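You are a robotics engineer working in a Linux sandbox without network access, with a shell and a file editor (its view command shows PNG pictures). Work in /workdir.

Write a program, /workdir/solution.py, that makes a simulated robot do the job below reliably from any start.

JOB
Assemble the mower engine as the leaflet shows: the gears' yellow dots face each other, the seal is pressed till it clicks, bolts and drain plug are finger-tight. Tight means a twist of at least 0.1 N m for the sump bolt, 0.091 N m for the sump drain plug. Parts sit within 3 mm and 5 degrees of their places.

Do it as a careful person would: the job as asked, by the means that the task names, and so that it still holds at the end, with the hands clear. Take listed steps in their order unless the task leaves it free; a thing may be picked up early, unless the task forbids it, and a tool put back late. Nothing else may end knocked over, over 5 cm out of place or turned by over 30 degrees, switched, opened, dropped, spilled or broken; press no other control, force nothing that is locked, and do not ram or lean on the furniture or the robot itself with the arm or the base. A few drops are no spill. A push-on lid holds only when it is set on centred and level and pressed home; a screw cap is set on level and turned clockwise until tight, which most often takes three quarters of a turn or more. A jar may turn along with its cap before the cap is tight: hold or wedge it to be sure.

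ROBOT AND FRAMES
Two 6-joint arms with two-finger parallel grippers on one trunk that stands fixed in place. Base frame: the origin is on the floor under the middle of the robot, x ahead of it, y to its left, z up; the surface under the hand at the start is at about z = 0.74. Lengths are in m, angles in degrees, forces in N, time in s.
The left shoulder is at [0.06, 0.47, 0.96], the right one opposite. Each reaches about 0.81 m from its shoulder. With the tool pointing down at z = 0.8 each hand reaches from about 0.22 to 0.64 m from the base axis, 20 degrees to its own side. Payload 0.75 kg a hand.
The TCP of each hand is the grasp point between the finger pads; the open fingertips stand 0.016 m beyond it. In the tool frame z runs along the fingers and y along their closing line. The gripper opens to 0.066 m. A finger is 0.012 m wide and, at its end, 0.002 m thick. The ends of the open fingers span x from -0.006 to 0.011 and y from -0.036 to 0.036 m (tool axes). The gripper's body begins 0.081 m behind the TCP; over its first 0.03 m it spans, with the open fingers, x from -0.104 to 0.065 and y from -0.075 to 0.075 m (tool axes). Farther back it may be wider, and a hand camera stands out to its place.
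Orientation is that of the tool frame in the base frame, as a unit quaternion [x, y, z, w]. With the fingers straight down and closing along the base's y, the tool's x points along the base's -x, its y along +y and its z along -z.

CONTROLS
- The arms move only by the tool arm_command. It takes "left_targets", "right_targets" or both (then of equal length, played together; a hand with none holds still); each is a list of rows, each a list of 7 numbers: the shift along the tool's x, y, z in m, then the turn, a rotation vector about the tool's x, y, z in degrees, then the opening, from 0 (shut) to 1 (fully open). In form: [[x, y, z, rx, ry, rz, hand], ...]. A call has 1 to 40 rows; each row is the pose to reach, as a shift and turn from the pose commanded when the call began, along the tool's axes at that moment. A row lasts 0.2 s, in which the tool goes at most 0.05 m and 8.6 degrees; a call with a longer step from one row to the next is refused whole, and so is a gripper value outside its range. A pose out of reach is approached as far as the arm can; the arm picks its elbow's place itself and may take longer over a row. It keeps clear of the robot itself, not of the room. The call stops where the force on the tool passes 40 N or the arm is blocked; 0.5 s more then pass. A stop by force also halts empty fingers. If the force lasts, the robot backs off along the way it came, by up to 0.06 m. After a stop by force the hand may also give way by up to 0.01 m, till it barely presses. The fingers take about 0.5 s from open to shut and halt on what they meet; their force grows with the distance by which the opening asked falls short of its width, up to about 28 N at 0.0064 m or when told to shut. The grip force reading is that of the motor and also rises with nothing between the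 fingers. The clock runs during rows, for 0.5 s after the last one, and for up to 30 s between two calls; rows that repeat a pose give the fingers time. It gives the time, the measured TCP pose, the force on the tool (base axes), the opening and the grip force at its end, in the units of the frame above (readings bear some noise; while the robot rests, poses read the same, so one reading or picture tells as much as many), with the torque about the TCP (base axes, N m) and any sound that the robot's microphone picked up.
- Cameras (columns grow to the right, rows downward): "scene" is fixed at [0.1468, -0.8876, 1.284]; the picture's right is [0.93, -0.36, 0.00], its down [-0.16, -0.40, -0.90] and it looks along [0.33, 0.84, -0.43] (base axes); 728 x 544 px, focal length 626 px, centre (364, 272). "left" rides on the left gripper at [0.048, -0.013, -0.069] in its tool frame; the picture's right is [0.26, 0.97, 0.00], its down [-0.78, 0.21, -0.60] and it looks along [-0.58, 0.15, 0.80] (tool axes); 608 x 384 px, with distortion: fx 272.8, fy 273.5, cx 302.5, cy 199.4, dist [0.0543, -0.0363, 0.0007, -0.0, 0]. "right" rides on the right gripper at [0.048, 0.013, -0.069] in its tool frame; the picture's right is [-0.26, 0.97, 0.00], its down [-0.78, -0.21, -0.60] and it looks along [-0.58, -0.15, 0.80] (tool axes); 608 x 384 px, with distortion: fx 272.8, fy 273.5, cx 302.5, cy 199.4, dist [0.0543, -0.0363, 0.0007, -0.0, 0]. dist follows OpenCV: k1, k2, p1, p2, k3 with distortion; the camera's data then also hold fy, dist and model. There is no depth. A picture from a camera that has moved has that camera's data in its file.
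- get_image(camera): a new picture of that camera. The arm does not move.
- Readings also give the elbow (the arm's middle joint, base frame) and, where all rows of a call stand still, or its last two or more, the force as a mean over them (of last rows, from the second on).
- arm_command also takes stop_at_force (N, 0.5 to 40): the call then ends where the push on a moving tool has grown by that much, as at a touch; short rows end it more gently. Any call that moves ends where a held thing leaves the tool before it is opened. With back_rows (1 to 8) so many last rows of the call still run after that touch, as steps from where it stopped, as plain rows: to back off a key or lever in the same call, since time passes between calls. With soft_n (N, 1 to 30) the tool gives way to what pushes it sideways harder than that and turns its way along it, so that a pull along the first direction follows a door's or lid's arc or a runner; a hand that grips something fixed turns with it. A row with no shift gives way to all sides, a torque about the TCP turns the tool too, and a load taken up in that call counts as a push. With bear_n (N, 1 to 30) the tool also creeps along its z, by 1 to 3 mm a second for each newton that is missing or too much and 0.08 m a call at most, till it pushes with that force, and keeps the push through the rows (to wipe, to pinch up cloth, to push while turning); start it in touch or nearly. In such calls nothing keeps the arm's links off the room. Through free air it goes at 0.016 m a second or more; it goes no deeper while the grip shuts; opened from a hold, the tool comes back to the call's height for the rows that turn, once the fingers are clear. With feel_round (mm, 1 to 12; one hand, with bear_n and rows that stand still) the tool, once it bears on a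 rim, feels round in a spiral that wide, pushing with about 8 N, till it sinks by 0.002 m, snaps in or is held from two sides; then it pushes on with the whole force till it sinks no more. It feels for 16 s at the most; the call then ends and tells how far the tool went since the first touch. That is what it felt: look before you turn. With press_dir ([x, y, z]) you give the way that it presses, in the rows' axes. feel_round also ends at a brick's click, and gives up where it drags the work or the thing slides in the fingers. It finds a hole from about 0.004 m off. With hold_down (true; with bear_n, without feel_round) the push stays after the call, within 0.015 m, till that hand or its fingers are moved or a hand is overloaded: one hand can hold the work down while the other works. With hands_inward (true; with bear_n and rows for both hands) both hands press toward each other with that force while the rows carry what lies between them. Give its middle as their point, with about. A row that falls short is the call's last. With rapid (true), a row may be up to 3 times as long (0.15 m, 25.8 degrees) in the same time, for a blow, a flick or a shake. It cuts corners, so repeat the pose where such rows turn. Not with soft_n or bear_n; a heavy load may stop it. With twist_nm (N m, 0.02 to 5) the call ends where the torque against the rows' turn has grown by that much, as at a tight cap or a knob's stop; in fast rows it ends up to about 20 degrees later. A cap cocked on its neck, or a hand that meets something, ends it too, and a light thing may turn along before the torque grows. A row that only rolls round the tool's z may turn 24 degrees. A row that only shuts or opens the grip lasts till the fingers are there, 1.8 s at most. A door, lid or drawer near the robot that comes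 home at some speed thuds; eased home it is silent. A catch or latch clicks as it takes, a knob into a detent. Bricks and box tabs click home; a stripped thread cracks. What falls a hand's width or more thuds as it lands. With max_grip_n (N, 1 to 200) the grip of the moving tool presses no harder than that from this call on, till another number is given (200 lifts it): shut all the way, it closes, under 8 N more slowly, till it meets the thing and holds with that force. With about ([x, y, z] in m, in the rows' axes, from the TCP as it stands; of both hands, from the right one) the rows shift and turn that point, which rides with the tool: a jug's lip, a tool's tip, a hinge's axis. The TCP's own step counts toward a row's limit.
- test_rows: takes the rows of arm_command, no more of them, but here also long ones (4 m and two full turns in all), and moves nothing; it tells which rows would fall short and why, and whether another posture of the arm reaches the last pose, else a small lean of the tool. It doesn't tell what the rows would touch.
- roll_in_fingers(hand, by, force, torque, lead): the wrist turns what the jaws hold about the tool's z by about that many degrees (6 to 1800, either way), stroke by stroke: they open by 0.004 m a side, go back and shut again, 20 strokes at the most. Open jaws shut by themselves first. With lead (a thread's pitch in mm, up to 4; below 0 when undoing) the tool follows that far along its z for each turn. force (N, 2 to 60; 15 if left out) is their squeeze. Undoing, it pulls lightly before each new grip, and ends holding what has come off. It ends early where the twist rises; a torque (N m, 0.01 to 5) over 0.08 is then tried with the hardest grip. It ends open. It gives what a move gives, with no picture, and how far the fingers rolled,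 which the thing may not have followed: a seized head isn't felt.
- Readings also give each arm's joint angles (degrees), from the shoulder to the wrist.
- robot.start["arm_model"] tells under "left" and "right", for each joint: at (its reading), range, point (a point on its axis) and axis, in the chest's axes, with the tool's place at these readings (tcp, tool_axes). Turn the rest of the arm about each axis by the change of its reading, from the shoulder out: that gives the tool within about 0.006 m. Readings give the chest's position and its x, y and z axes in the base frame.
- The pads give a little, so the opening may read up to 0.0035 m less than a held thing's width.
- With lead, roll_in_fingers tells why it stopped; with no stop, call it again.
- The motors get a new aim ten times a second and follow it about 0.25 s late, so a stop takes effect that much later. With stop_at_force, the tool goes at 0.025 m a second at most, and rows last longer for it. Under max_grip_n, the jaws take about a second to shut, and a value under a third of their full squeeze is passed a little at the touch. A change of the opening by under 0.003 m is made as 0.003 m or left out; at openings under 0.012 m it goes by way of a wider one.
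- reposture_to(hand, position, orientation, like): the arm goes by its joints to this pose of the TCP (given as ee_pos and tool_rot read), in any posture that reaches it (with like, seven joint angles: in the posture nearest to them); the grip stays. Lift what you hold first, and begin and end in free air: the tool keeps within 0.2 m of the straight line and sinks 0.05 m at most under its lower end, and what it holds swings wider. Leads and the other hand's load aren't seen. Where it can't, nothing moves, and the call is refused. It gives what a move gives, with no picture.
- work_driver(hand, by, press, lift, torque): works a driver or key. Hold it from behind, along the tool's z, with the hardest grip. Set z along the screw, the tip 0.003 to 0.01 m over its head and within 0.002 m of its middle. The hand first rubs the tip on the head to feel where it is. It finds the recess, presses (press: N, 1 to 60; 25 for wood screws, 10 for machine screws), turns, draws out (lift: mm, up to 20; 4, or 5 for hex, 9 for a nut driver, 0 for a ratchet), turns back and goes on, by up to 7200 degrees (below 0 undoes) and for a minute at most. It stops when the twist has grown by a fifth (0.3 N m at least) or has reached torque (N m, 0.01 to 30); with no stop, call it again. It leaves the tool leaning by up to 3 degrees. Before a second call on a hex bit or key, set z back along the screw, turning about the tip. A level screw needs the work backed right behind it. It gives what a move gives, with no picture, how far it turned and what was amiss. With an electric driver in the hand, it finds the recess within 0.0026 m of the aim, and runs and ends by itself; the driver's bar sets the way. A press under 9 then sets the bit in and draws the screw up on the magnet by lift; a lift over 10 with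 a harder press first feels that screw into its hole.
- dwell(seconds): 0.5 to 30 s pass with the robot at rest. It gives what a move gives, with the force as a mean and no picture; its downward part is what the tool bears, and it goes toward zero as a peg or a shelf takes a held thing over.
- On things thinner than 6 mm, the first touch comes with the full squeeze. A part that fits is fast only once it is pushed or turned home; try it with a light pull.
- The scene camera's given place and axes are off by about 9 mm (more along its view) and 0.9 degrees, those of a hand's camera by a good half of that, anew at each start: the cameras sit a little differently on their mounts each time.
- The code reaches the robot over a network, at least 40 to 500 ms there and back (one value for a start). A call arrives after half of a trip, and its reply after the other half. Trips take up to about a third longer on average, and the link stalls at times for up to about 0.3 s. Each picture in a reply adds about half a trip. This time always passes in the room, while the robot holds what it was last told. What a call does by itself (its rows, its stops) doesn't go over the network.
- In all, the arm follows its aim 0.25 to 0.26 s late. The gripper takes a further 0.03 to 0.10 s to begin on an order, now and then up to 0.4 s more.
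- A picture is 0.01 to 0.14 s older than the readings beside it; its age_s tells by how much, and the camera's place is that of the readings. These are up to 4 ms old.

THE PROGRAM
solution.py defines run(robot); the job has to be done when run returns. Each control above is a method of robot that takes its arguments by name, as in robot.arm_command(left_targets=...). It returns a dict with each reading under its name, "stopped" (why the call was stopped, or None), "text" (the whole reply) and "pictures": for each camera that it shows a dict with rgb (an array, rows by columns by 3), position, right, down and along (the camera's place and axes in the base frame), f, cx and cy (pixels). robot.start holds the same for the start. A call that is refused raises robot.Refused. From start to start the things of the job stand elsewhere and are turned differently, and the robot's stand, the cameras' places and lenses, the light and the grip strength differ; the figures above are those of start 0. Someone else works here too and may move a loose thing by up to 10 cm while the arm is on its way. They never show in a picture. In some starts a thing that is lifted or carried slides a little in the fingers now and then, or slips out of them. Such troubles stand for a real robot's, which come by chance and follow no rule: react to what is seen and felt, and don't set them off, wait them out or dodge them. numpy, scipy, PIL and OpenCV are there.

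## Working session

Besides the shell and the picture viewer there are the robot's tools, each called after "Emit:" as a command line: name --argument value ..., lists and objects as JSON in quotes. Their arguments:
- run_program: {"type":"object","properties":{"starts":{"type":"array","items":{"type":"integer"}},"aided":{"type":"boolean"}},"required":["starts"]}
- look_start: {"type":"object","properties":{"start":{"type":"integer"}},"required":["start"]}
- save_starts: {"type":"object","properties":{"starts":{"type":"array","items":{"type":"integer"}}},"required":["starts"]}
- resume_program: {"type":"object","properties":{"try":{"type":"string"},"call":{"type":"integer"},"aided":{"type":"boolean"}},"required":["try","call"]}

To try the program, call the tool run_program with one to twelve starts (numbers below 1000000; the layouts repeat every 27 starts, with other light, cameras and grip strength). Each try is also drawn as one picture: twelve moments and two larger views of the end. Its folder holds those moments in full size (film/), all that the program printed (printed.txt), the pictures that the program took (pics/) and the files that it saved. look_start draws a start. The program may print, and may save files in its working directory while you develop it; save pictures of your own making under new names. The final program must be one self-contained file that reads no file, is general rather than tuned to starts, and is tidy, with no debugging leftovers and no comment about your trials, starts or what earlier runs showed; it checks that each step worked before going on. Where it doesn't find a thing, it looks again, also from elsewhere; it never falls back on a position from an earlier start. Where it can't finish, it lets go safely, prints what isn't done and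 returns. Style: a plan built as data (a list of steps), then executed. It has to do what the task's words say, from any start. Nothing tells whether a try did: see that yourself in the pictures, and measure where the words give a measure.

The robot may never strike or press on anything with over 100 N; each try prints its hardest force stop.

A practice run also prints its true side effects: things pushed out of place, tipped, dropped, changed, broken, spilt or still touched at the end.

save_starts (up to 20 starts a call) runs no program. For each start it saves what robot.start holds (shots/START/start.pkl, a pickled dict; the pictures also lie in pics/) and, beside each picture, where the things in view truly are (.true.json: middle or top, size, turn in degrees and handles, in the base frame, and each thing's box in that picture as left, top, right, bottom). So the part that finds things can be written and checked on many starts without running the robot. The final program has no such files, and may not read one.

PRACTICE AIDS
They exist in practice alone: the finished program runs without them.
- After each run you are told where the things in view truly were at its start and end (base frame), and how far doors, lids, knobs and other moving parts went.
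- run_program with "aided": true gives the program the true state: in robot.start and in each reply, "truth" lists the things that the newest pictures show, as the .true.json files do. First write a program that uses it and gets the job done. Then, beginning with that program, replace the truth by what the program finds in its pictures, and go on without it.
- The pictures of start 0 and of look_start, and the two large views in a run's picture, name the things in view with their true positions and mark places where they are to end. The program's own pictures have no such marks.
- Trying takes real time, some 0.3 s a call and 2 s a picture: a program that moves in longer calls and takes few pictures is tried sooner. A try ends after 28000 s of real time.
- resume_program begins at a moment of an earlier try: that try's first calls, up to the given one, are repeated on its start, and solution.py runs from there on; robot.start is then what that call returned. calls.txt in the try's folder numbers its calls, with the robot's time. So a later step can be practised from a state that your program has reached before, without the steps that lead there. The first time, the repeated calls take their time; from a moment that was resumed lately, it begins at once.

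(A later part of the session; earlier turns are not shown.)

```bash
cd /workdir/dev; cat src/j_shop.py
```

```text
# ---------------------------------------------------------------------------- the work

PAD, TIP = np.array([4, 0, 13]) * MM, np.array([4, 0, 15]) * MM
SEEN, PLAIN, FLUSH = 0.62, 0.85, 2 * MM


def slacks(sideways, height, tilt, spin):
    """Weights for a nudge, from how much is allowed in mm and degrees."""
    return np.diag(1 / np.r_[np.array([sideways, sideways, height]) * MM, np.array([tilt, tilt, spin]) * DEG])


def stroke_for(tool):
    """How far the fingers can roll a hexagon in one go."""
    return (120 if tool[2, 2] < -np.cos(7 * DEG) else 60) * DEG


class Load:
    """A thing in the fingers."""

    def __init__(self, arm, thing, hold, grip):
        self.arm, self.thing, self.hold, self.origin = arm, thing, hold, thing.T
        self.score = self.usual = 1.2
        inside = inverse(arm.tool) @ thing.T
        pinched = carry(inside, carry(grip, PAD))
        if not hold.roll:
            inside = turned(inside, righting(inside[:3, 2], unit(inside[:3, 2] * [1, 0, 1])), pinched)
        if thing.kind in THREADED:
            inside = spun(inside, wrap(bearing(inside[1, :2]) - 90 * DEG, 60 * DEG))
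        self.inside = shifted(inside, [0, -pinched[1], 0])

    @property
    def T(self):
        return self.arm.tool @ self.inside

    @property
    def grip(self):
        return inverse(self.inside)

    @property
    def lost(self):
        return self.score < 0.5 or self.arm.width < (0.75 * self.hold.width - 1.5) * MM

    def tool_for(self, T):
        return T @ self.grip

    def measure(self, others, doubt=0.93):
        """Looks how the thing lies in the fingers; under this share of its usual score, also whether it has slid or swung."""
        view = self.arm.look()
        axes, pinch, own = view.tool[:3, :3], carry(view.tool, PAD), self.T[:3, 2]

        def merit(fit):
            """The farther off a fit is, the better it has to be."""
            moved = norm(self.thing.at(fit[1]).points(50) - self.thing.at(self.T).points(50)).mean()
            return fit[0] - min(moved / (16 * MM), 0.27)

        def drawn(T):
            thing, lever = self.thing.at(T), T[:3, 3] - pinch
            likely = np.vstack([freedom((0.7, 0.3, 0.7), (2 if thing.kind == 'gasket' else 0.5, 2, 0), axes, lever),
                                np.r_[np.cross(own, lever), own] * DEG])
            thing.T = refine(T, sightings(thing, [view], others, 8 * MM), likely, (5, 3, 2, 1.5, 1.5))
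            return rate(thing, sightings(thing, [view], others), others), thing.T

        score, T = drawn(self.T)
        if score < doubt * self.usual:
            sights = sightings(self.thing.at(self.T), [view], others, 25 * MM)
            swings = [axes[:, 1] * a for a in range(-32, 33, 4)]
            if self.thing.kind == 'gasket':
                swings += [axis * a for axis in (own, axes[:, 0]) for a in range(-12, 13, 2)]
            slides = np.array([np.r_[axes @ [x, 0, z], 0, 0, 0] for x in range(-9, 10) for z in range(-10, 11)]) * MM
            guesses = [search([turned(self.T, rot(swing * DEG), pinch)], sights, slides, 1.5 * MM) for swing in swings]
            fits = [drawn(drawn(guess)[1]) for guess, _ in sorted(guesses, key=lambda guess: -guess[1])[:5]]
            other = max(fits, key=lambda fit: fit[0])  #dev
            note('slid?', score, other[0], gap(self.inside, inverse(view.tool) @ other[1]) / SCALE) if other[0] > score + 0.1 else 0  #dev
            score, T = max([(score, T), *fits], key=merit)
        note('measure', self.thing.kind, gap(self.inside, inverse(view.tool) @ T) / SCALE, score, self.arm.width / MM, view=view, things=[self.thing.at(T), self.thing.at(self.T)])  #dev
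        self.score, self.usual = score, max(score, self.usual)
        if score > 0.5:
            self.inside = inverse(view.tool) @ T

    def check(self, others):
        self.measure(others)
        if self.lost:
            raise Trouble('the %s is not in the fingers' % self.thing.kind)


class Shop:
    """The two arms and what is known of the things on the bench."""

    def __init__(self, robot):
        self.robot = robot
        self.arms = [Arm(robot, hand) for hand in ('left', 'right')]
        self.things, self.mounted, self.bench, self.surveys = [], [], None, 0
        self.busy, self.load = None, None

    @property
    def loose(self):
        return [thing for thing in self.things if thing.kind not in FIXTURES and thing not in self.mounted]

    def others(self, without):
        return [thing for thing in self.things if thing is not without]

    def relief(self, without=None):
        """The other things, as the hand has to keep clear of them. It may touch what the thin washer lies on."""
        thin = without and without.kind == 'washer'
        return Relief([other.at(shifted(other.T, -UP * 4 * MM)) if thin and rests_on(without, other) else other
                       for other in self.others(without)])

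    def place_of(self, step, height):
        for thing in self.things:
            if thing.kind == 'crankcase':
                return thing.T @ pose(np.r_[step.at, height] * MM, rot_z(step.turn))
        raise Trouble('the crankcase is not to be seen')

    # ------------------------------------------------------------------------ getting about

    def move(self, arm, goal, opening=None):
        """Brings an arm to these readings by a way that is clear of everything, and sets the fingers once it is up."""
        load, opening = self.load if self.load and self.load.arm is arm else None, arm.opening if opening is None else opening
        relief, points = self.relief(load and load.thing), hand_points(max(arm.width, opening))
        if load:
            points = np.vstack([points, load.thing.at(load.inside).points(400)])

        def room(way):
            return relief.room(np.array([arm.tool_pose(q) for q in way]), points, 0.6, 12 * MM)

        def across(i, j, arch):
            t = np.linspace(0, 1, int(np.abs((up[i] - down[j]) * [3, 3, 2, 1, 1, 0.7]).sum() / (5 * DEG)) + 3)[:, None]
            return up[i] + (down[j] - up[i]) * t - np.sin(np.pi * t) * SHOULDER * arch * 5 * DEG

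        if arm is not self.busy:
            # A stop of the other arm may have reset this one's commanded pose.
            self.busy, arm.sure = arm, False
        arm.resume()
        if load and arm.strained:
            self.draw_in()
        up, down = arm.ladder(arm.q), arm.ladder(goal)
        rungs = [range(room(ladder).argmax(), len(ladder), 2) for ladder in (up, down)]
        best = -1.0, None
        for choice in sorted(itertools.product(*rungs, (0, 1, 2, 4)), key=lambda c: c[0] + c[1] + 2.5 * c[2]):
            best = max(best, (room(across(*choice)).min(), choice))
            if best[0] > 11 * MM:
                break
        note('move', arm.hand, best) if best[0] < 11 * MM else 0  #dev
        if best[0] < 2 * MM:
            raise Trouble('there is no clear way for the %s arm' % arm.hand)
        i, j, _ = best[1]
        rising, over, sinking = (arm.paced(way, pace) if len(way) > 1 else []
                                 for way, pace in ((up[:i + 1], 0.55), (across(*best[1]), 1.0), (down[j::-1], 0.55)))
        onward = over + sinking + [goal]
        for path, fingers in [(rising, arm.opening), (onward, opening)] if rising and opening > arm.opening else [(rising + onward, opening)]:
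            if not arm.follow(path, opening=fingers):
                raise Trouble('the %s arm was stopped on its way' % arm.hand)

    def draw_in(self):
        """Hauls the load toward the shoulder, high enough to pass over what is in the way."""
        arm, relief = self.load.arm, self.relief(self.load.thing)
        inward, points = unit((arm.chain.shoulder - arm.tool[:3, 3]) * [1, 1, 0]), self.load.thing.at(self.load.inside).points()
        for rise in np.arange(30, 150, 10) * MM:
            way = np.array([shifted(arm.tool, UP * rise + inward * step * MM) for step in range(-10, 120, 10)])
            if relief.room(way, points, 0.6, 12 * MM).min() > 11 * MM:
                break
        arm.haul(shifted(arm.tool, UP * rise))

    def travel(self, arm, T, opening=None):
        """Brings a tool to a pose, with the other arm out of the way."""
        goal = arm.joints_for(T)
        if goal is None:
            raise Trouble('the %s arm does not reach' % arm.hand)
        self.park([other for other in self.arms if other is not arm])
        self.move(arm, goal, opening)

    def stand_over(self, point, tip, opening, rise, without=None, rolling=False, shunned=()):
        """Brings a point of a hand over a point, as upright as it reaches; returns the arm and its pose down there."""
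        relief, options = self.relief(without), []
        stances = [(0, turn) for turn in range(-150, 151, 15)] + list(itertools.product(range(2, 33, 2), (0, -15, 15, -30, 30)))
        for arm, (slant, turn) in itertools.product(self.arms, np.array(stances) * DEG):
            axes = tool_axes(bearing(point - arm.chain.shoulder) + turn, slant)
            # Slanting fingers dip as they roll.
            tool = pose(point + UP * rolling * np.sin(slant) * 10 * MM, axes) @ pose(-tip)
            sweep = np.array([spun(tool, side * stroke_for(tool) / 2) for side in ((-1, 0, 1) if rolling else (0,))])
            cost = awkwardness(arm, sweep, rise, relief, opening).max() + slant / (4 * DEG) + abs(turn) / (90 * DEG)
            cost += sum(12 * np.exp(-norm(carry(tool, arm.mount[:3, 3]) - view.eye) / (60 * MM)) for view in shunned)
            options.append((cost + 0.5 * (arm is not self.busy), arm, tool))
        cost, arm, tool = cheapest(options)
        note('stand', arm.hand, cost, float(np.arccos(-tool[2, 2]) / DEG))  #dev
        if not np.isfinite(cost):
            raise Trouble('no hand reaches the engine')
        self.travel(arm, shifted(tool, UP * rise), opening)
        return arm, tool

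    def park(self, arms):
        for arm in sorted(arms, key=lambda arm: -arm.side * arm.tool[1, 3]):
            if np.abs(arm.q - station(arm, *PARK))[:5].max() > 5 * DEG:
                self.move(arm, station(arm, *PARK))

    # ------------------------------------------------------------------------ looking

    def survey(self):
        """Pictures of the whole bench from both hands, each time from other places."""
        aside = np.array([3, 0, 0, 0, 0, 12]) * DEG * (0, 1, -1, 2, -2)[self.surveys % 5]
        views, self.surveys = [], self.surveys + 1
        self.park(self.arms)
        for arm in self.arms:
            for place in SURVEY:
                self.move(arm, np.clip(station(arm, *place) + aside, Chain.LOW, Chain.HIGH), OPEN)
                views.append(arm.look())
            self.park([arm])
        return views

    def get_ready(self):
        views = self.survey()
        while calibrate(self.arms, views) < 20:
            if self.surveys == 3:
                raise Trouble('the grain of the bench does not show')
            views += self.survey()
        for arm in self.arms:
            find_fingertips(arm, views)
        self.things, self.bench = find_all(views, EVERYTHING, [])
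        keep(self, views)  #dev

    def take_stock(self):
        """Looks the bench over again, and seeks the things that are not where they were."""
        views = self.survey()
        for thing in self.loose:
            seen = fit(thing, views, self.things)
            note('stock', thing.kind, thing.middle, seen.score) if seen.score < 0.9 else 0  #dev
            if seen.score > 0.8:
                thing.T = seen.T
            else:
                self.things.remove(thing)
        missing = Counter(EVERYTHING) - Counter(thing.kind for thing in self.things)
        found = find_all(views, list(missing.elements()), self.things, self.bench)[0]
        note('found', *[(t.kind, t.middle / MM, float(lean(t.T) / DEG), t.score) for t in found])  #dev
        self.things += found
        keep(self, views)  #dev

    def recognise(self, arm, thing):
        """Looks whether a thing is still about where it was, and notes more exactly where."""
        view = arm.look()
        seen = fit(thing, [view], self.things, 3 * MM, respin=False)
        if seen.score < 0.85:
            other = fit(thing, [view], self.things, 12 * MM)
            seen = other if other.score > seen.score + 0.1 else seen
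        note('recognise', thing.kind, gap(thing.T, seen.T) / SCALE, seen.score, view=view, things=[seen])  #dev
        if seen.score < SEEN:
            raise Trouble('the %s is not where it was' % thing.kind)
        thing.T = seen.T

    def gauge(self, step, thing):
        """Looks how high a part stands over its seat; from elsewhere too, if that is not plain to see."""
        seat, others, views = self.place_of(step, step.seat), self.others(thing), []
        there = thing.at(spun(seat, bearing((inverse(seat) @ thing.T)[:, 0])))
        ahead = np.array([-0.6, 0, 0.8]) * max(65 * MM, 1.3 * thing.radius)
        for attempt in range(3):
            if attempt or step.kind in BROAD:
                self.stand_over(there.middle, ahead, OPEN, 0.0, shunned=views)
            views.append(self.busy.look())
            highest = step.mouths[0] if attempt == 2 else step.release
            seen = fit_on_axis(there, views, others, max(highest - step.seat, 24) * MM)
            proud = (carry(seen.T, feet(step.kind))[:, 2] - seat[2, 3]).max()
            note('gauge', thing.kind, gap(seat, seen.T) / SCALE, proud / MM, seen.score, view=views[-1], things=[seen])  #dev
            if seen.score > PLAIN and (attempt or not FLUSH < proud < 2 * FLUSH):
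                break
        if seen.score < (0.8 if step.kind in BROAD else SEEN):
            self.mounted.remove(thing)
            raise Trouble('the %s does not show in its place' % step.kind)
        thing.T = seen.T
        return proud

    # ------------------------------------------------------------------------ handling

    def close_on(self, thing, pick):
        """From right above, goes down to a thing and grips it."""
        arm, tool = pick.arm, thing.T @ pick.grip
        near = shifted(tool, UP * np.clip(thing.points()[:, 2].max() - carry(tool, PAD)[2] + 5 * MM, 8 * MM, 22 * MM))
        arm.glide(near)
        arm.settle(near, carry(near, PAD), slacks(1, 1.5, 1.5, 1.5), 5)
        if pick.hold.floor < 0:
            # A thin thing may need the fingertips right on the bench, but they must not drag there.
            arm.poise(tool, carry(tool, PAD), slacks(0.8, 1.2, 1, 1))
            arm.dip(arm.tool[2, 3] - tool[2, 3] + 0.7 * MM)
            note('touch', gap(arm.tool, tool) / SCALE, arm.force)  #dev
            arm.relax()
        else:
            arm.glide(tool, 0.03)
            arm.settle(tool, carry(tool, PAD), slacks(1, 0.7, 1.5, 1.5), 6)
        note('at grip', gap(arm.tool, tool) / SCALE)  #dev
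        self.recognise(arm, thing)
        if norm(carry(thing.T @ pick.grip, PAD) - carry(tool, PAD)) > 4 * MM:
            raise Trouble('the %s has moved under the fingers' % thing.kind)
< truncated lines 293-317 >
...oad.thing.T, self.load, arm.burden = load.T, None, 0.0
        arm.grip(min(max(load.hold.across * MM, arm.width) + 5 * MM, OPEN))
        arm.lift(rise)

    def put_down(self, T):
        load, arm = self.load, self.load.arm
        self.travel(arm, shifted(load.tool_for(T), UP * HOVER))
        load.measure(self.others(load.thing))
        arm.glide(shifted(load.tool_for(T), UP * 6 * MM))
        arm.settle(shifted(load.tool_for(T), UP * 6 * MM), T[:3, 3], slacks(1.5, 2, 1, 3), 3)
        arm.glide(shifted(load.tool_for(T), UP * -1 * MM), 0.02, free=False)
        note('down', gap(load.T, T) / SCALE)  #dev
        self.let_go(HOVER)
        load.thing.T = pose([*load.thing.T[:2, 3], T[2, 3]], T[:3, :3])

    def lay_aside(self):
        """Sets the load down on a free place, or else where it came from."""
        load = self.load
        routes = Routes(self, next(step for step in PLAN if step.kind == load.thing.kind), load.thing)
        spot = None if load.thing.kind in BROAD else routes.stopover(load.arm, load.grip, load.hold)[1]
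        self.put_down(load.origin if spot is None else spot)

    def uncover(self, thing):
        """Lays aside what lies on a thing."""
        for other in self.loose:
            if rests_on(other, thing):
                self.take(other, Routes(self, next(step for step in PLAN if step.kind == other.kind), other).easiest())
                self.lay_aside()
                self.recognise(self.busy, other)

    def bring(self, routes, detour):
        """Carries the load over its place and returns its pose for letting go; or sets it down for a better grip."""
        load, arm = self.load, self.load.arm
        for _ in range(4):
            grip = load.grip
            cost, goal = routes.seating(arm, grip, load.hold)
            onward, spot = routes.stopover(arm, grip, load.hold) if cost > routes.least + detour else (np.inf, None)
            if onward + detour < cost:
                self.put_down(spot)
                return self.recognise(arm, load.thing)
            if not np.isfinite(cost):
                break
            self.travel(arm, shifted(load.tool_for(goal), UP * routes.rise))
            load.check(self.others(load.thing))
            if norm(gap(grip, load.grip)[3:]) < 3 * DEG:
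                return goal
        raise Trouble('the %s lies badly in the fingers' % load.thing.kind)

    def fetch(self, step):
        """Brings a part for this step over its place; returns its pose for letting go."""
        parts = [thing for thing in self.loose if thing.kind == step.kind]
        for thing in parts:
            self.uncover(thing)
        for detour in DETOUR * np.array([1, 4, 8, 100]):
            options = [Routes(self, step, thing) for thing in parts]
            pick, routes = min(((routes.best_pick(detour), routes) for routes in options), key=lambda option: option[0].cost)
            note('pick', step.kind, pick.arm.hand, pick.cost, pick.hold, float(np.arccos(-(routes.thing.T @ pick.grip)[2, 2]) / DEG))  #dev
            if not np.isfinite(pick.cost):
                break
            self.take(routes.thing, pick)
            goal, parts = self.bring(routes, detour), [routes.thing]
            if goal is not None:
                return goal
        raise Trouble('no hand can bring the %s to its place' % step.kind)

    # ------------------------------------------------------------------------ fitting

    def mount(self, step):
        if all(thing.kind != step.kind for thing in self.loose):
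            # What is nowhere on the bench may be in its place.
            self.things.append(Thing(step.kind, self.place_of(step, step.seat)))
            return self.mounted.append(self.things[-1])
        goal = self.fetch(step)
        Insertion(self, step, goal).run()
        self.mounted.append(self.load.thing)
        self.let_go(max(HOVER, clearance(step, step.release)))

    def screw(self, step, thing, proud):
        """Turns a hexagon clockwise, stroke by stroke, till the wrist twice in a row feels it tight."""
        hold, seat, tip = HOLDS[step.kind][0], self.place_of(step, step.seat), np.array([0, 0, 11 * MM])
        opening = (hold.across + 7) * MM
        arm, home = self.stand_over(carry(seat, UP * (hold.floor + 5.5) * MM), tip, opening, HOVER + proud, thing, True)
        stroke = stroke_for(home)
        arm.glide(spun(shifted(home, UP * (proud + 14 * MM)), -stroke / 2))
        tight = 0
        for count in range(int(10 * 360 * DEG / stroke)):
            tool = spun(shifted(home, UP * max(proud - THREAD * count * stroke / (360 * DEG), 0)), -stroke / 2)
            if count == 0 or not arm.sure:
                arm.glide(tool, 0.03)
            arm.settle(tool, carry(tool, tip), slacks(1.6, 1.5, 4, 4), 3)
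            before = arm.q[5]  #dev
            tight = 0 if arm.roll(stroke, 0.0, twist_nm=0.15) else tight + 1
            gripped = 0.75 * hold.width < arm.width / MM < hold.across + 1
            note('stroke', count, (arm.q[5] - before) / DEG, arm.width / MM, gap(arm.tool, tool)[:3] / MM, arm.force) if tight or not gripped or count % 8 == 0 else 0  #dev
            if tight:
                arm.grip(opening)
            else:
                arm.roll(-stroke, opening)
            if tight == 2 or not gripped:
                break
        arm.glide(shifted(home, UP * HOVER))
        if tight < 2 or not gripped:
            raise Trouble('the %s does not get tight' % step.kind)

    def touch(self, point, proud, opening, rise, thing):
        """Sets the fingertips on a thing that is so much higher than a point; returns the arm and its pose at the point."""
        arm, tool = self.stand_over(point, TIP, opening, rise, thing)
        # Of slanting fingertips only one corner bears.
        tool = tool @ pose([-5 * MM * np.tanh(np.arccos(min(-tool[2, 2], 1)) / (3 * DEG)), 0, 0])
        arm.settle(shifted(tool, UP * rise), point + UP * rise, slacks(1, 2, 1, 3), 4)
        arm.poise(shifted(tool, UP * proud), point + UP * proud, slacks(0.7, 1.5, 1, 3), 6 * MM)
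        arm.dip(arm.tool[2, 3] - tool[2, 3] - proud + 2 * MM)
        note('touched', gap(tool, arm.tool) / SCALE, arm.force)  #dev
        return arm, tool

    def press(self, step, thing, proud):
        """Presses a part home with the fingertips."""
        top = carry(self.place_of(step, step.seat), UP * thing.shape.high[2])
        rise = max(HOVER, proud + 14 * MM, clearance(step, step.seat + thing.shape.high[2] / MM))
        arm, home = self.touch(top, max(proud, 0), PRESSING[step.kind] * MM, rise, thing)
        arm.shove(shifted(home, -UP * 3 * MM), 26 if step.finish else 14)
        note('pressed', gap(home, arm.tool) / SCALE, arm.force)  #dev
        arm.relax()
        arm.glide(shifted(home, UP * rise))

    def coax(self, step, thing, proud):
        """Slides the gasket about under a fingertip, till an eye that rests on its dowel drops over it."""
        eyes, pins = (carry(T, feet(step.kind)) for T in (thing.T, self.place_of(step, step.seat)))
        k = max((0, 1), key=lambda k: (eyes[k, 2] > pins[k, 2] + proud / 2, -norm((eyes[k] - pins[k])[:2])))
        arm, tool = self.touch(eyes[k] + unit(eyes[1 - k] - eyes[k]) * 8.5 * MM + UP * thing.shape.high[2], 0.0, 0.0, HOVER, thing)
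        way = (pins[k] - eyes[k]) * [1, 1, 0] - UP * 4 * MM
        ring = [way + level(turn) * min(0.6 + turn / 5, 2.5) * MM for turn in np.arange(0, 15, 0.6)]
        arm.follow(arm.readings([shifted(tool, by) for by in [way * t - UP * 4 * MM * (1 - t) for t in eased(8)] + ring]), free=False)
        note('coaxed', k, way / MM, gap(tool, arm.tool) / SCALE, arm.force)  #dev
        arm.glide(shifted(tool, way + UP * HOVER))

    def secure(self, step, thing):
        """Finishes a part that has been set in; says whether it is home, or has to be set in anew."""
        flush = FLUSH * (1.75 if step.kind in (*THREADED, 'gasket') else 1.25)
        proud, remedy = self.gauge(step, thing), step.finish or REMEDIES.get(step.kind)
        for count in range(5 if step.kind == 'gasket' else 2):
            if remedy and (proud > flush or (step.finish and not count)):
                getattr(self, remedy)(step, thing, proud)
                proud = self.gauge(step, thing)
        seat = self.place_of(step, step.seat)
        spin = bearing((inverse(seat) @ thing.T)[:, 0])
        if proud < flush and (abs(spin) < 3 * DEG or step.kind not in KEYED):
            thing.T = spun(seat, spin)
            return True
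        if step.finish:
            raise Trouble('the %s does not go home' % step.kind)
        return False

    # ------------------------------------------------------------------------ the job

    def free_hands(self):
        """Sets down what a hand may still hold; returns the load that it has lost."""
        if self.load:
            self.load.measure(self.others(self.load.thing))
            if self.load.arm.width > 2 * MM and not (self.load.lost and self.load.thing.kind in GENTLE):
                self.lay_aside()
        lost, self.load = self.load, None
        for arm in self.arms:
            arm.burden = 0.0
        return lost

    def carry_out(self, number, step):
        troubled = False
        for _ in range(ATTEMPTS):
            try:
                lost = self.free_hands()
                if lost and norm((lost.T - self.place_of(step, 0))[:2, 3]) < 15 * MM:
                    # It may have dropped into its place.
                    lost.thing.T = lost.T
                    self.mounted.append(lost.thing)
                if len(self.mounted) == number:
                    if troubled:
                        self.take_stock()
                    self.mount(step)
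                if self.secure(step, self.mounted[number]):
                    return
                note('AGAIN')  #dev
                self.mounted.pop()
                troubled = False
            except Trouble as trouble:
                note('TROUBLE', trouble)  #dev
                print('Trouble: %s.' % trouble)
                troubled = True
        raise Trouble('the %s could not be fitted' % step.kind)


class Insertion:
    """Leads the load down its axis to the pose for letting go."""

    def __init__(self, shop, step, goal):
        self.load, self.arm, self.others = shop.load, shop.load.arm, shop.others(shop.load.thing)
        self.step, self.goal, self.feet = step, goal, feet(step.kind)
        self.slack = slacks(0.5, 1.2, *((0.5, 0.25) if step.kind in BROAD else (1, 1 if step.kind in KEYED else 4)))

    def part_at(self, height):
        return shifted(self.goal, UP * (height - self.step.release) * MM)

    def tool_at(self, height):
        return self.load.tool_for(self.part_at(height))

    @property
    def height(self):
        return (carry(self.load.T, self.feet)[:, 2].max() - self.goal[2, 3]) / MM + self.step.release

    @property
    def astray(self):
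        return norm((carry(self.load.T, self.feet) - carry(self.goal, self.feet))[:, :2]).max()

    def lower(self, mouth, aside):
        """Aims at a mouth, or so much beside it, and dips the part in."""
        part = shifted(self.part_at(mouth), aside)
        self.arm.poise(self.load.tool_for(part), carry(part, self.feet.mean(0)), self.slack)
        note('over mouth', gap(self.load.T, part) / SCALE)  #dev
        self.arm.dip((self.height - max(mouth - 8, self.step.release - 2.5)) * MM)
        note('dipped', self.height - mouth, gap(self.load.T, self.part_at(self.height)) / SCALE, self.arm.force)  #dev

    def enters(self, mouth, attempt):
        """Tries a mouth, each time a little elsewhere; says whether the part is in it."""
        arm, step = self.arm, self.step
        if attempt:
            arm.glide(shifted(arm.tool, UP * max(mouth + 5 - self.height, 1) * MM), 0.03)
            if step.kind in SLIM:
                self.load.check(self.others)
        self.lower(mouth, level(attempt * 137.5 * DEG) * np.sqrt(max(attempt - 1, 0)) * 0.6 * MM)
        inside = max(mouth - 4, step.release + 2)
        if step.kind != 'dowel':
            arm.shove(self.tool_at(inside - 0.5), step.force)
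        elif self.height < mouth + 0.2 * (attempt - 1):
            # Pushed against the rim, it would keel over in the fingers.
            arm.shove(self.tool_at(inside - 0.5), step.force, 2.5 * MM)
        # The edges of a hole are easily taken for those of a slim part in it.
        self.load.measure(self.others, 0.4 if step.kind in SLIM and self.astray < 3 * MM else 0.93)
        return self.height < inside and self.astray < (3 if step.kind in SLIM else 6) * MM and (step.kind != 'plug' or self.caught())

    def caught(self):
        """The plug has nothing to guide it, so it gets its first turn here; then it has to withstand a light pull."""
        arm, part = self.arm, self.part_at(self.height - 2.5)
        arm.follow(arm.readings([self.load.tool_for(spun(part, -FIRST_TURN * t)) for t in eased(10)]), free=False)
        before = self.height
        arm.glide(shifted(arm.tool, UP * 6 * MM), 0.02, free=False)
        note('pulled', self.height - before, self.arm.force)  #dev
        return self.height < before + 2

    def run(self):
        arm, step = self.arm, self.step
        if step.kind == 'gasket':
            # It would buckle if it were pushed or pulled on its dowels in the grip.
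            arm.glide(self.tool_at(step.mouths[0] + 8))
            self.load.check(self.others)
            return self.lower(step.mouths[0], 0)
        for mouth in step.mouths:
            if not any(self.enters(mouth, attempt) or self.load.lost for attempt in range(10)):
                raise Trouble('the %s does not go in' % step.kind)
            if self.load.lost:
                return
        if self.height > step.release + 1.5 and step.kind != 'plug':
            arm.glide(self.tool_at(step.release - 3 * (step.release == step.seat)), 0.03, free=False)
            if step.release > CRANK_STEP:
                arm.settle(self.tool_at(step.release), self.goal[:3, 3], self.slack, 4)
            arm.shove(self.tool_at(step.release + 1.5), step.force)
        if step.kind == 'dowel':
            # It keeps the lean that it is left with.
            arm.settle(self.tool_at(self.height), carry(self.tool_at(self.height), PAD), slacks(0.6, 3, 3, 5), 4)
        note('seated', self.height - step.release, gap(self.load.T, self.part_at(self.height)) / SCALE, arm.force)  #dev


def run(robot):
    shop, done = Shop(robot), 0
    try:
        shop.get_ready()
        for number, step in enumerate(PLAN):
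            shop.carry_out(number, step)
            done += 1
    except (Trouble, robot.Refused) as trouble:
        print('Stopped, as %s. Not done: %s.' % (trouble, ', '.join(step.kind for step in PLAN[done:])))
    for tidy in (shop.free_hands, lambda: shop.park(shop.arms)):
        try:
            tidy()
        except (Trouble, robot.Refused) as trouble:
            print('The hands may not be clear, as %s.' % trouble)
```

```bash
cd /workdir/dev; sed -n 290,320p src/j_shop.py; cat src/h_room.py src/i_plan.py
```

```text
        self.recognise(arm, thing)
        if norm(carry(thing.T @ pick.grip, PAD) - carry(tool, PAD)) > 4 * MM:
            raise Trouble('the %s has moved under the fingers' % thing.kind)
        if thing.kind in GENTLE:
            arm.pinch(GENTLE[thing.kind])
        else:
            arm.grip(0.0)
        arm.burden = BURDENS.get(thing.kind, 0.0)
        self.load = Load(arm, thing, pick.hold, squared(pick.grip, pick.hold))
        note('shut', arm.width / MM, arm.reply[arm.hand + '_finger_force'], gap(inverse(pick.grip), self.load.inside) / SCALE)  #dev

    def take(self, thing, pick):
        arm, relief = pick.arm, self.relief(thing)
        widths = np.minimum(pick.hold.across * MM + np.array([12, 9, 6]) * MM, OPEN)
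        _, opening = cheapest((awkwardness(arm, thing.T @ pick.grip[None], HOVER, relief, w)[0] - w / (8 * MM), w) for w in widths)
        self.travel(arm, shifted(thing.T @ pick.grip, UP * HOVER), opening)
        self.recognise(arm, thing)
        self.close_on(thing, pick)
        if arm.strained:
            self.draw_in()
        else:
            arm.lift(HOVER)
        self.load.check(self.others(thing))

    def let_go(self, rise):
        load, arm = self.load, self.load.arm
        arm.relax()
        load.thing.T, self.load, arm.burden = load.T, None, 0.0
        arm.grip(min(max(load.hold.across * MM, arm.width) + 5 * MM, OPEN))
        arm.lift(rise)



# ---------------------------------------------------------------------------- room for the hand

def section(x0, x1, y0, y1, z, step, filled=False):
    """Points round a rectangle across the tool, or all over it; in millimetres."""
    xs, ys = (np.linspace(a, b, int((b - a) / step) + 2) for a, b in ((x0, x1), (y0, y1)))
    return [(x, y, z) for x in xs for y in ys if filled or x in (x0, x1) or y in (y0, y1)]


FINGER_DEPTHS, FINGER_SIDES = (-15.5, 45, 81), ((-1.5, -23, -27), (9.5, 21, 21), (0, 5.5, 8), (2.3, 28, 28))
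FINGER_SKIN = np.vstack([section(*(np.interp(-z, FINGER_DEPTHS, side) for side in FINGER_SIDES), z, 3 + (15.5 - z) / 8)
                         for z in (15.5, 12.5, 9, 5, 0, -6, -13, -21, -30, -40, -51, -63, -75)]) * MM
BODY_SKIN = np.vstack([section(*sides, 14, filled=True) for sides in (
    (-20, 20, -78, 78, -79), (-38, 32, -78, 78, -92), (40, 58, -28, 28, -77), (67, 67, -28, 28, -88),
    (-106, -60, -28, 28, -97), (-122, -122, -28, 28, -126))] + [section(-48, 48, -48, 48, z, 24) for z in (-140, -170, -200, -230)]) * MM
# The robot's own body reaches to this x, up to this height.
TRUNK, TRUNK_TOP = 0.168, 0.97


def hand_points(width):
    """Points on the hand at this opening, in the tool's frame."""
    finger = FINGER_SKIN + [0, width / 2, 0]
    return np.vstack([finger, finger * [1, -1, 1], BODY_SKIN])


class Relief:
    """The heights of the things on the bench, grown sideways by several margins."""

    CORNER, SIZE, MARGINS = np.array([0.1, -0.8]), (900, 1600), np.array([0, 1, 2, 3, 5, 8, 12])

    def __init__(self, things):
        heights = np.zeros(self.SIZE, np.float32)
        heights[:round((TRUNK - self.CORNER[0]) / MM) - 6] = TRUNK_TOP
        for thing in things:
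            points = carry(thing.T, thing.shape.cloud)
            np.maximum.at(heights, self.cells(points), points[:, 2].astype(np.float32))
        heights = cv2.morphologyEx(heights, cv2.MORPH_CLOSE, np.ones((3, 3)))
        self.maps = np.dstack([cv2.dilate(heights, cv2.getStructuringElement(cv2.MORPH_ELLIPSE, (2 * m + 1,) * 2))
                               for m in self.MARGINS])

    def cells(self, points):
        return tuple(np.clip((points[..., k] - self.CORNER[k]) / MM + 0.5, 0, self.SIZE[k] - 1).astype(int) for k in (0, 1))

    def room(self, poses, points, upright, floor):
        """For each pose of these points, how near they come to a thing; room above one counts upright times."""
        placed = (points @ np.swapaxes(poses[..., :3, :3], -1, -2) + poses[..., None, :3, 3]).astype(np.float32)
        over = np.maximum(placed[..., 2:] - self.maps[self.cells(placed)], 0)
        room = np.hypot(self.MARGINS.astype(np.float32) * MM, upright * over).min((-1, -2))
        return np.where(placed[..., 2].min(-1) > BENCH + floor, np.minimum(room, 12 * MM), 0)

    def free_spots(self, bench, radius):
        """Places in the middle of the bench that are open for this radius, the most open first."""
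        free = np.zeros(self.SIZE, np.uint8)
        cv2.fillConvexPoly(free, cv2.convexHull(np.int32(self.cells(bench)[::-1]).T.copy()), 1)
        places = np.array(list(itertools.product(np.arange(0.26, 0.62, 0.01), np.arange(-0.42, 0.42, 0.01))))
        room = cv2.distanceTransform(free * (self.maps[..., 0] == 0), cv2.DIST_L2, 5)[self.cells(places)] * MM
        spots = []
        for i in np.argsort(-room)[:(room > radius).sum()]:
            if all(norm(places[i] - spot) > 35 * MM for spot in spots):
                spots.append(places[i])
        return spots


# ---------------------------------------------------------------------------- grips

# How a kind is held: the width between the fingers, how far down its axis the fingertips go and its greatest
# width across the fingers' way (mm), and the tool's pitches to that axis. A kind's first hold seats it. The others,
# at a cost, only move it on the bench: the tool may be rolled, and the thing lie askew till the fingers shut.
Hold = namedtuple('Hold', 'width floor across pitches cost roll askew', defaults=(range(0, 41, 10), 0, 0, 0))
ANY_PITCH = range(0, 141, 10)
HOLDS = {
    'timing gear': [Hold(38, 4, 42)], 'camshaft': [Hold(14, 54, 14, range(0, 71, 10))], 'governor gear': [Hold(43, 1.5, 47)],
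    'sleeve': [Hold(12, 9.5, 12, ANY_PITCH)], 'washer': [Hold(35, -0.5, 36)], 'bearing': [Hold(42, 3, 44)],
    'dowel': [Hold(10, 9.5, 10, ANY_PITCH), Hold(10, 12, 10, ANY_PITCH, 1)], 'gasket': [Hold(17.5, -1.5, 19)], 'cover': [Hold(46, 27, 46)],
    'plug': [Hold(16, 11.2, 18.5, ANY_PITCH)], 'seal': [Hold(35.8, 2.5, 36)], 'pulley': [Hold(52, 4, 54)],
    'bolt': [Hold(13, 40.3, 15, ANY_PITCH), Hold(49, 19.5, 50, (82, 90, 98), 3, 90),
             *(Hold(8, floor, 8 + abs(askew) / 3.5, range(30, 141, 6), (30 - floor) / 8 + (askew / 25) ** 2, 0, askew)
               for floor in (19, 13, 7, 1) for askew in (0, 18, -18, 35, -35, 50, -50))],
}
BURDENS = {'camshaft': 0.45, 'cover': 0.45}
# A firm grip buckles the gasket and squashes the seal: the fingers shut on them only to this width.
GENTLE = {'gasket': 17 * MM, 'seal': 34 * MM}
# How far apart (mm) the fingertips stand on a part to press it down.
PRESSING = {'timing gear': 27, 'sleeve': 0, 'washer': 27, 'bearing': 27, 'dowel': 0, 'cover': 39, 'seal': 27, 'pulley': 22}
REMEDIES = {'gasket': 'coax', **dict.fromkeys(PRESSING, 'press')}


def awkwardness(arm, tools, rise, relief=None, width=OPEN, burden=0.0):
    """The cost of each of these tool poses, to be come down to from this much higher with the fingers so wide."""
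    cost = np.full(len(tools), np.inf)
    slant, skew = np.arccos(np.clip(-tools[:, 2, 2], -1, 1)), np.abs(tools[:, 2, 1])
    some = np.flatnonzero((slant < 56 * DEG) & (skew < 0.7))
    low, high = arm.rough_joints(tools[some]), arm.rough_joints(pose(UP * rise) @ tools[some])
    leeway = np.minimum(arm.chain.leeway(low), arm.chain.leeway(high))
    strain = np.maximum(arm.chain.strain(low, tools[some], burden) - arm.STRENGTH + 0.1, 0)
    off_trunk = (tools[some, 0, :3] @ BODY_SKIN.T).min(1) + tools[some, 0, 3] - TRUNK
    cost[some] = np.where((leeway > 1.5 * DEG) & (np.abs(low - high).max(-1) < 60 * DEG) & (off_trunk > 0),
                          (np.maximum(15 * DEG - leeway, 0) / (7 * DEG)) ** 2 + 3 * strain + 4 * np.exp(-off_trunk / (8 * MM)), np.inf)
    if relief:
        some = np.isfinite(cost)
        room = relief.room(tools[some], hand_points(width), 3.0, -1.6 * MM - 5 * MM * skew[some])
        cost[some] += np.where(room > 0.5 * MM, 12 * np.exp(-room / (1.5 * MM)) + (12 * MM - room) / (30 * MM), np.inf)
    # The wrist is softest against a slant across the arm.
    sideways = np.cross(unit((tools[:, :3, 3] - arm.chain.shoulder) * [1, 1, 0]), tools[:, :3, 2])[:, 2]
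    return cost + (slant / (25 * DEG)) ** 2 + (skew / 0.2) ** 2 + (sideways / 0.4) ** 2


def grip_sites(kind):
    """Where and facing which way the fingers may take a kind."""
    if kind != 'gasket':
        return np.array([pose(rotation=rot_z(heading * DEG)) for heading in range(0, 360, 6 if kind in THREADED else 10)])
    band, eyes = Shape(1).line(belt(WALL, 0), 0, 1, 0).edges, np.array(DOWELS_AT + BOLTS_AT)
    band = band[norm(band[:, None, :2] - eyes).argmin(0)]
    return np.array([pose((np.r_[eye, 0] + 0.7 * outward) * MM, rot_z(bearing(along * way)))
                     for eye, along, outward in zip(eyes, band[:, 3:6], band[:, 6:]) for way in (1, -1)])


def fouls(kind, hold, grip):
    """Whether the shutting fingers would meet a wider piece of the thing than the one that they are to hold."""
    x, y, z = (carry(inverse(squared(grip, hold)), SHAPES[kind].cloud) / MM).T
    back, front, inner = (np.interp(-z, FINGER_DEPTHS, side) for side in FINGER_SIDES[:3])
    between = (x > back - 2.5) & (x < front + 2.5) & (z < 17)
    return sum((side * y - inner).max(initial=0, where=between) for side in (1, -1)) > hold.width + 2


@functools.cache
def grips(kind, hold):
    """The tool's poses in the frame of a thing that it holds so, by pitch and site."""
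    sites, table = grip_sites(kind), []
    for pitch in np.union1d(hold.pitches, np.negative(hold.pitches)) * DEG:
        axes = tool_axes(0, pitch)
        pad = np.array([4, 0, 15 - (3 - 5 * abs(np.cos(pitch)) if hold.cost else 4 * abs(np.sin(pitch)))])
        if hold.floor < 0:
            # Only the lower corner of a slanting fingertip gets at the edge of a thin thing.
            pad = pad - [3.5 * np.sign(np.round(axes[2, 0], 3)), 0, 0]
        lowest = ((np.array([(-1, 0, 15), (9, 0, 15), (-4, 0, 7), (10.5, 0, 7)]) - pad) @ axes[2]).min()
        table.append(sites @ pose(UP * (hold.floor - lowest) * MM, axes @ rot_z((hold.roll + hold.askew) * DEG)) @ pose(-pad * MM))
    return np.array([row for row in table if not (hold.cost and fouls(kind, hold, row[0]))])


def squared(grip, hold):
    """What becomes of a grip once the fingers have shut."""
    return turned(grip, rot(grip[:3, 2] * -hold.askew * DEG), carry(grip, [4 * MM, 0, 0]))


def drawbacks(kind, hold, grips):
    """The cost of grips that slant on a thin thing, take the gasket elsewhere than at a dowel's eye,
    take a hexagon by its corners, or hide a bolt's shank behind its head."""
    if hold.floor < 0:
        elsewhere = norm(grips[..., :2, 3] - feet(kind)[0, :2]) > 20 * MM
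        return 12 * (1 + grips[..., 2, 2]) + 15.0 * elsewhere
    if kind not in THREADED or hold.cost:
        return 0.0
    off_flats = wrap(np.arctan2(grips[..., 1, 0], grips[..., 0, 0]), 60 * DEG) / (30 * DEG)
    end_on = np.abs(grips[..., 2, :3] @ unit(np.array([44, 0, -82]))) > np.cos(27 * DEG)
    return 2.0 * off_flats ** 2 if kind == 'plug' else 0.5 * off_flats ** 2 + 5.0 * end_on


def grip_costs(arm, kind, hold, T, rise, relief=None, spare=3 * MM):
    table = grips(kind, hold)
    costs = awkwardness(arm, T @ table.reshape(-1, 4, 4), rise, relief, hold.across * MM + 2 * spare, BURDENS.get(kind, 0))
    return costs.reshape(table.shape[:2]) + hold.cost + drawbacks(kind, hold, table)


# ---------------------------------------------------------------------------- the plan

# Where a part goes in the engine's frame: its place, and the heights of its foot where it has to find a way in,
# where it is let go and where it ends (all in mm); how hard it may be pushed (N); its turn; what is done to it then.
Step = namedtuple('Step', 'kind at mouths release seat force turn finish', defaults=(0, 0.0, None))
CRANK_END, CRANK_STEP = 146, 120
PLAN = [
    Step('timing gear', (0, 0), [CRANK_END, CRANK_STEP], 61.6, 61.6, 14, bearing(CAM_AT)),
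    Step('camshaft', CAM_AT, [39], 27, 27, 8, bearing(CAM_AT) + np.pi),
    Step('governor gear', GOVERNOR_AT, [86.5], 62.8, 62.8),
    Step('sleeve', GOVERNOR_AT, [86.5], 73.5, 73.5),
    Step('washer', (0, 0), [CRANK_END], 122, 75.6),
    Step('bearing', (0, 0), [CRANK_END, CRANK_STEP], 112, 77.6, 8, finish='press'),
    *(Step('dowel', at, [RIM], 64, 62.7, 26, finish='press') for at in DOWELS_AT),
    Step('gasket', (0, 0), [82.7], 81.5, RIM),
    Step('cover', (0, 0), [CRANK_END, 111.5, 88], 73.5, 73.5, 14),
    *(Step('bolt', at, [98.2], 70, 60.3, finish='screw') for at in BOLTS_AT),
    Step('plug', PLUG_AT, [103.8], 104.3, 95.2, finish='screw'),
    Step('seal', (0, 0), [CRANK_END], 122, 108, finish='press'),
    Step('pulley', (0, 0), [CRANK_END], 119.9, 119.9, 20),
]
HOVER, THREAD, FIRST_TURN = 30 * MM, 1.25 * MM, 40 * DEG
DETOUR, ATTEMPTS = 3.0, 6

Pick = namedtuple('Pick', 'cost arm hold grip')


def cheapest(options):
    return min(options, key=lambda option: option[0])


def clearance(step, height):
    """How far above this height a hand is clear of the engine."""
    return (step.mouths[0] + 12 - height) * MM


class Routes:
    """The ways in which the arms can bring a part to its place."""

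    def __init__(self, shop, step, thing):
        self.arms, self.thing, self.kind, self.hold = shop.arms, thing, step.kind, HOLDS[step.kind][0]
        self.relief, self.burden = shop.relief(thing), BURDENS.get(step.kind, 0)
        self.spots = self.relief.free_spots(shop.bench, norm(thing.shape.cloud - thing.shape.cloud.mean(0)).max() + 6 * MM)
        self.goal, self.rise = shop.place_of(step, step.release), clearance(step, step.release)
        self.seats = [grip_costs(arm, self.kind, self.hold, self.goal, self.rise, self.relief, 1.5 * MM)
                      + self.keeling(grips(self.kind, self.hold)) for arm in self.arms]
        if self.kind not in KEYED:
            self.seats = [costs.min(1, keepdims=True) for costs in self.seats]
        self.least = np.min(self.seats) + (0 if 0 in LOOKS[self.kind].leans else 5)

    def keeling(self, grips):
        """The cost of pushing a dowel home with slanting fingers."""
        return (np.arccos(np.clip(-grips[..., 2, 2], -1, 1)) / (15 * DEG)) ** 2 * (self.kind == 'dowel')

    def picks(self, T, hold, relief, onward=(0, 0)):
        for arm, then in zip(self.arms, onward):
            costs = grip_costs(arm, self.kind, hold, T, HOVER, relief) + then
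            best = np.unravel_index(costs.argmin(), costs.shape)
            yield Pick(costs[best], arm, hold, grips(self.kind, hold)[best])

    def direct(self, T, relief=None):
        return cheapest(self.picks(T, self.hold, relief, self.seats))

    def easiest(self):
        return cheapest(self.picks(self.thing.T, self.hold, self.relief))

    def best_pick(self, detour):
        """The pick that leads straight to the seat, unless a stop on the bench makes all easier."""
        best, easy = self.direct(self.thing.T, self.relief), []
        for hold in HOLDS[self.kind]:
            if cheapest([best, *easy]).cost > hold.cost:
                easy += self.picks(self.thing.T, hold, self.relief)
        for pick in sorted(easy, key=lambda pick: pick.cost)[:3]:
            if pick.cost + detour + self.least < best.cost:
                onward, _ = self.stopover(pick.arm, squared(pick.grip, pick.hold), pick.hold)
                best = cheapest([best, pick._replace(cost=pick.cost + detour + onward)])
        return best

    def seating(self, arm, grip, hold):
        """The cost of seating the part from this grip, and its pose for that."""
        goals = np.array([spun(self.goal, turn) for turn in np.arange(0, 1 if self.kind in KEYED else 360, 5) * DEG])
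        costs = awkwardness(arm, goals @ grip, self.rise, self.relief, (hold.across + 3) * MM, self.burden)
        if self.kind == 'plug':
            costs = np.max([np.roll(costs, turn) for turn in range(round(FIRST_TURN / (5 * DEG)) + 1)], axis=0)
        return cheapest(zip(costs + (drawbacks(self.kind, hold, grip) + self.keeling(grip) if hold == self.hold else np.inf), goals))

    def stopover(self, arm, grip, hold):
        """The cost of going on from this grip by way of a place on the bench, and the part's pose there."""
        turns, lying = [rot_z(turn) for turn in np.arange(0, 360, 15) * DEG], lean(self.thing.T) > 70 * DEG
        rests = turns * (0 in LOOKS[self.kind].leans) + [R @ self.thing.T[:3, :3] for R in turns if lying]
        rests = [set_on_bench(self.thing.at(pose(rotation=R))).T for R in rests]
        guesses = []
        for spot in self.spots:
            poses = pose([*spot, 0]) @ rests
            costs = awkwardness(arm, poses @ grip, HOVER, burden=self.burden)
            some = np.argsort(costs)[:min(np.isfinite(costs).sum(), 12 if lying or self.kind in KEYED else 1)]
            guesses += [(costs[i] + self.direct(poses[i]).cost, poses[i]) for i in some]
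        best = np.inf, None
        for guess, T in sorted(guesses, key=lambda guess: guess[0]):
            if guess < best[0] - 0.7:
                down = awkwardness(arm, T[None] @ grip, HOVER, self.relief, (hold.across + 6) * MM, self.burden)[0]
                best = cheapest([best, (down + self.direct(T, self.relief).cost, T)])
        return best
```

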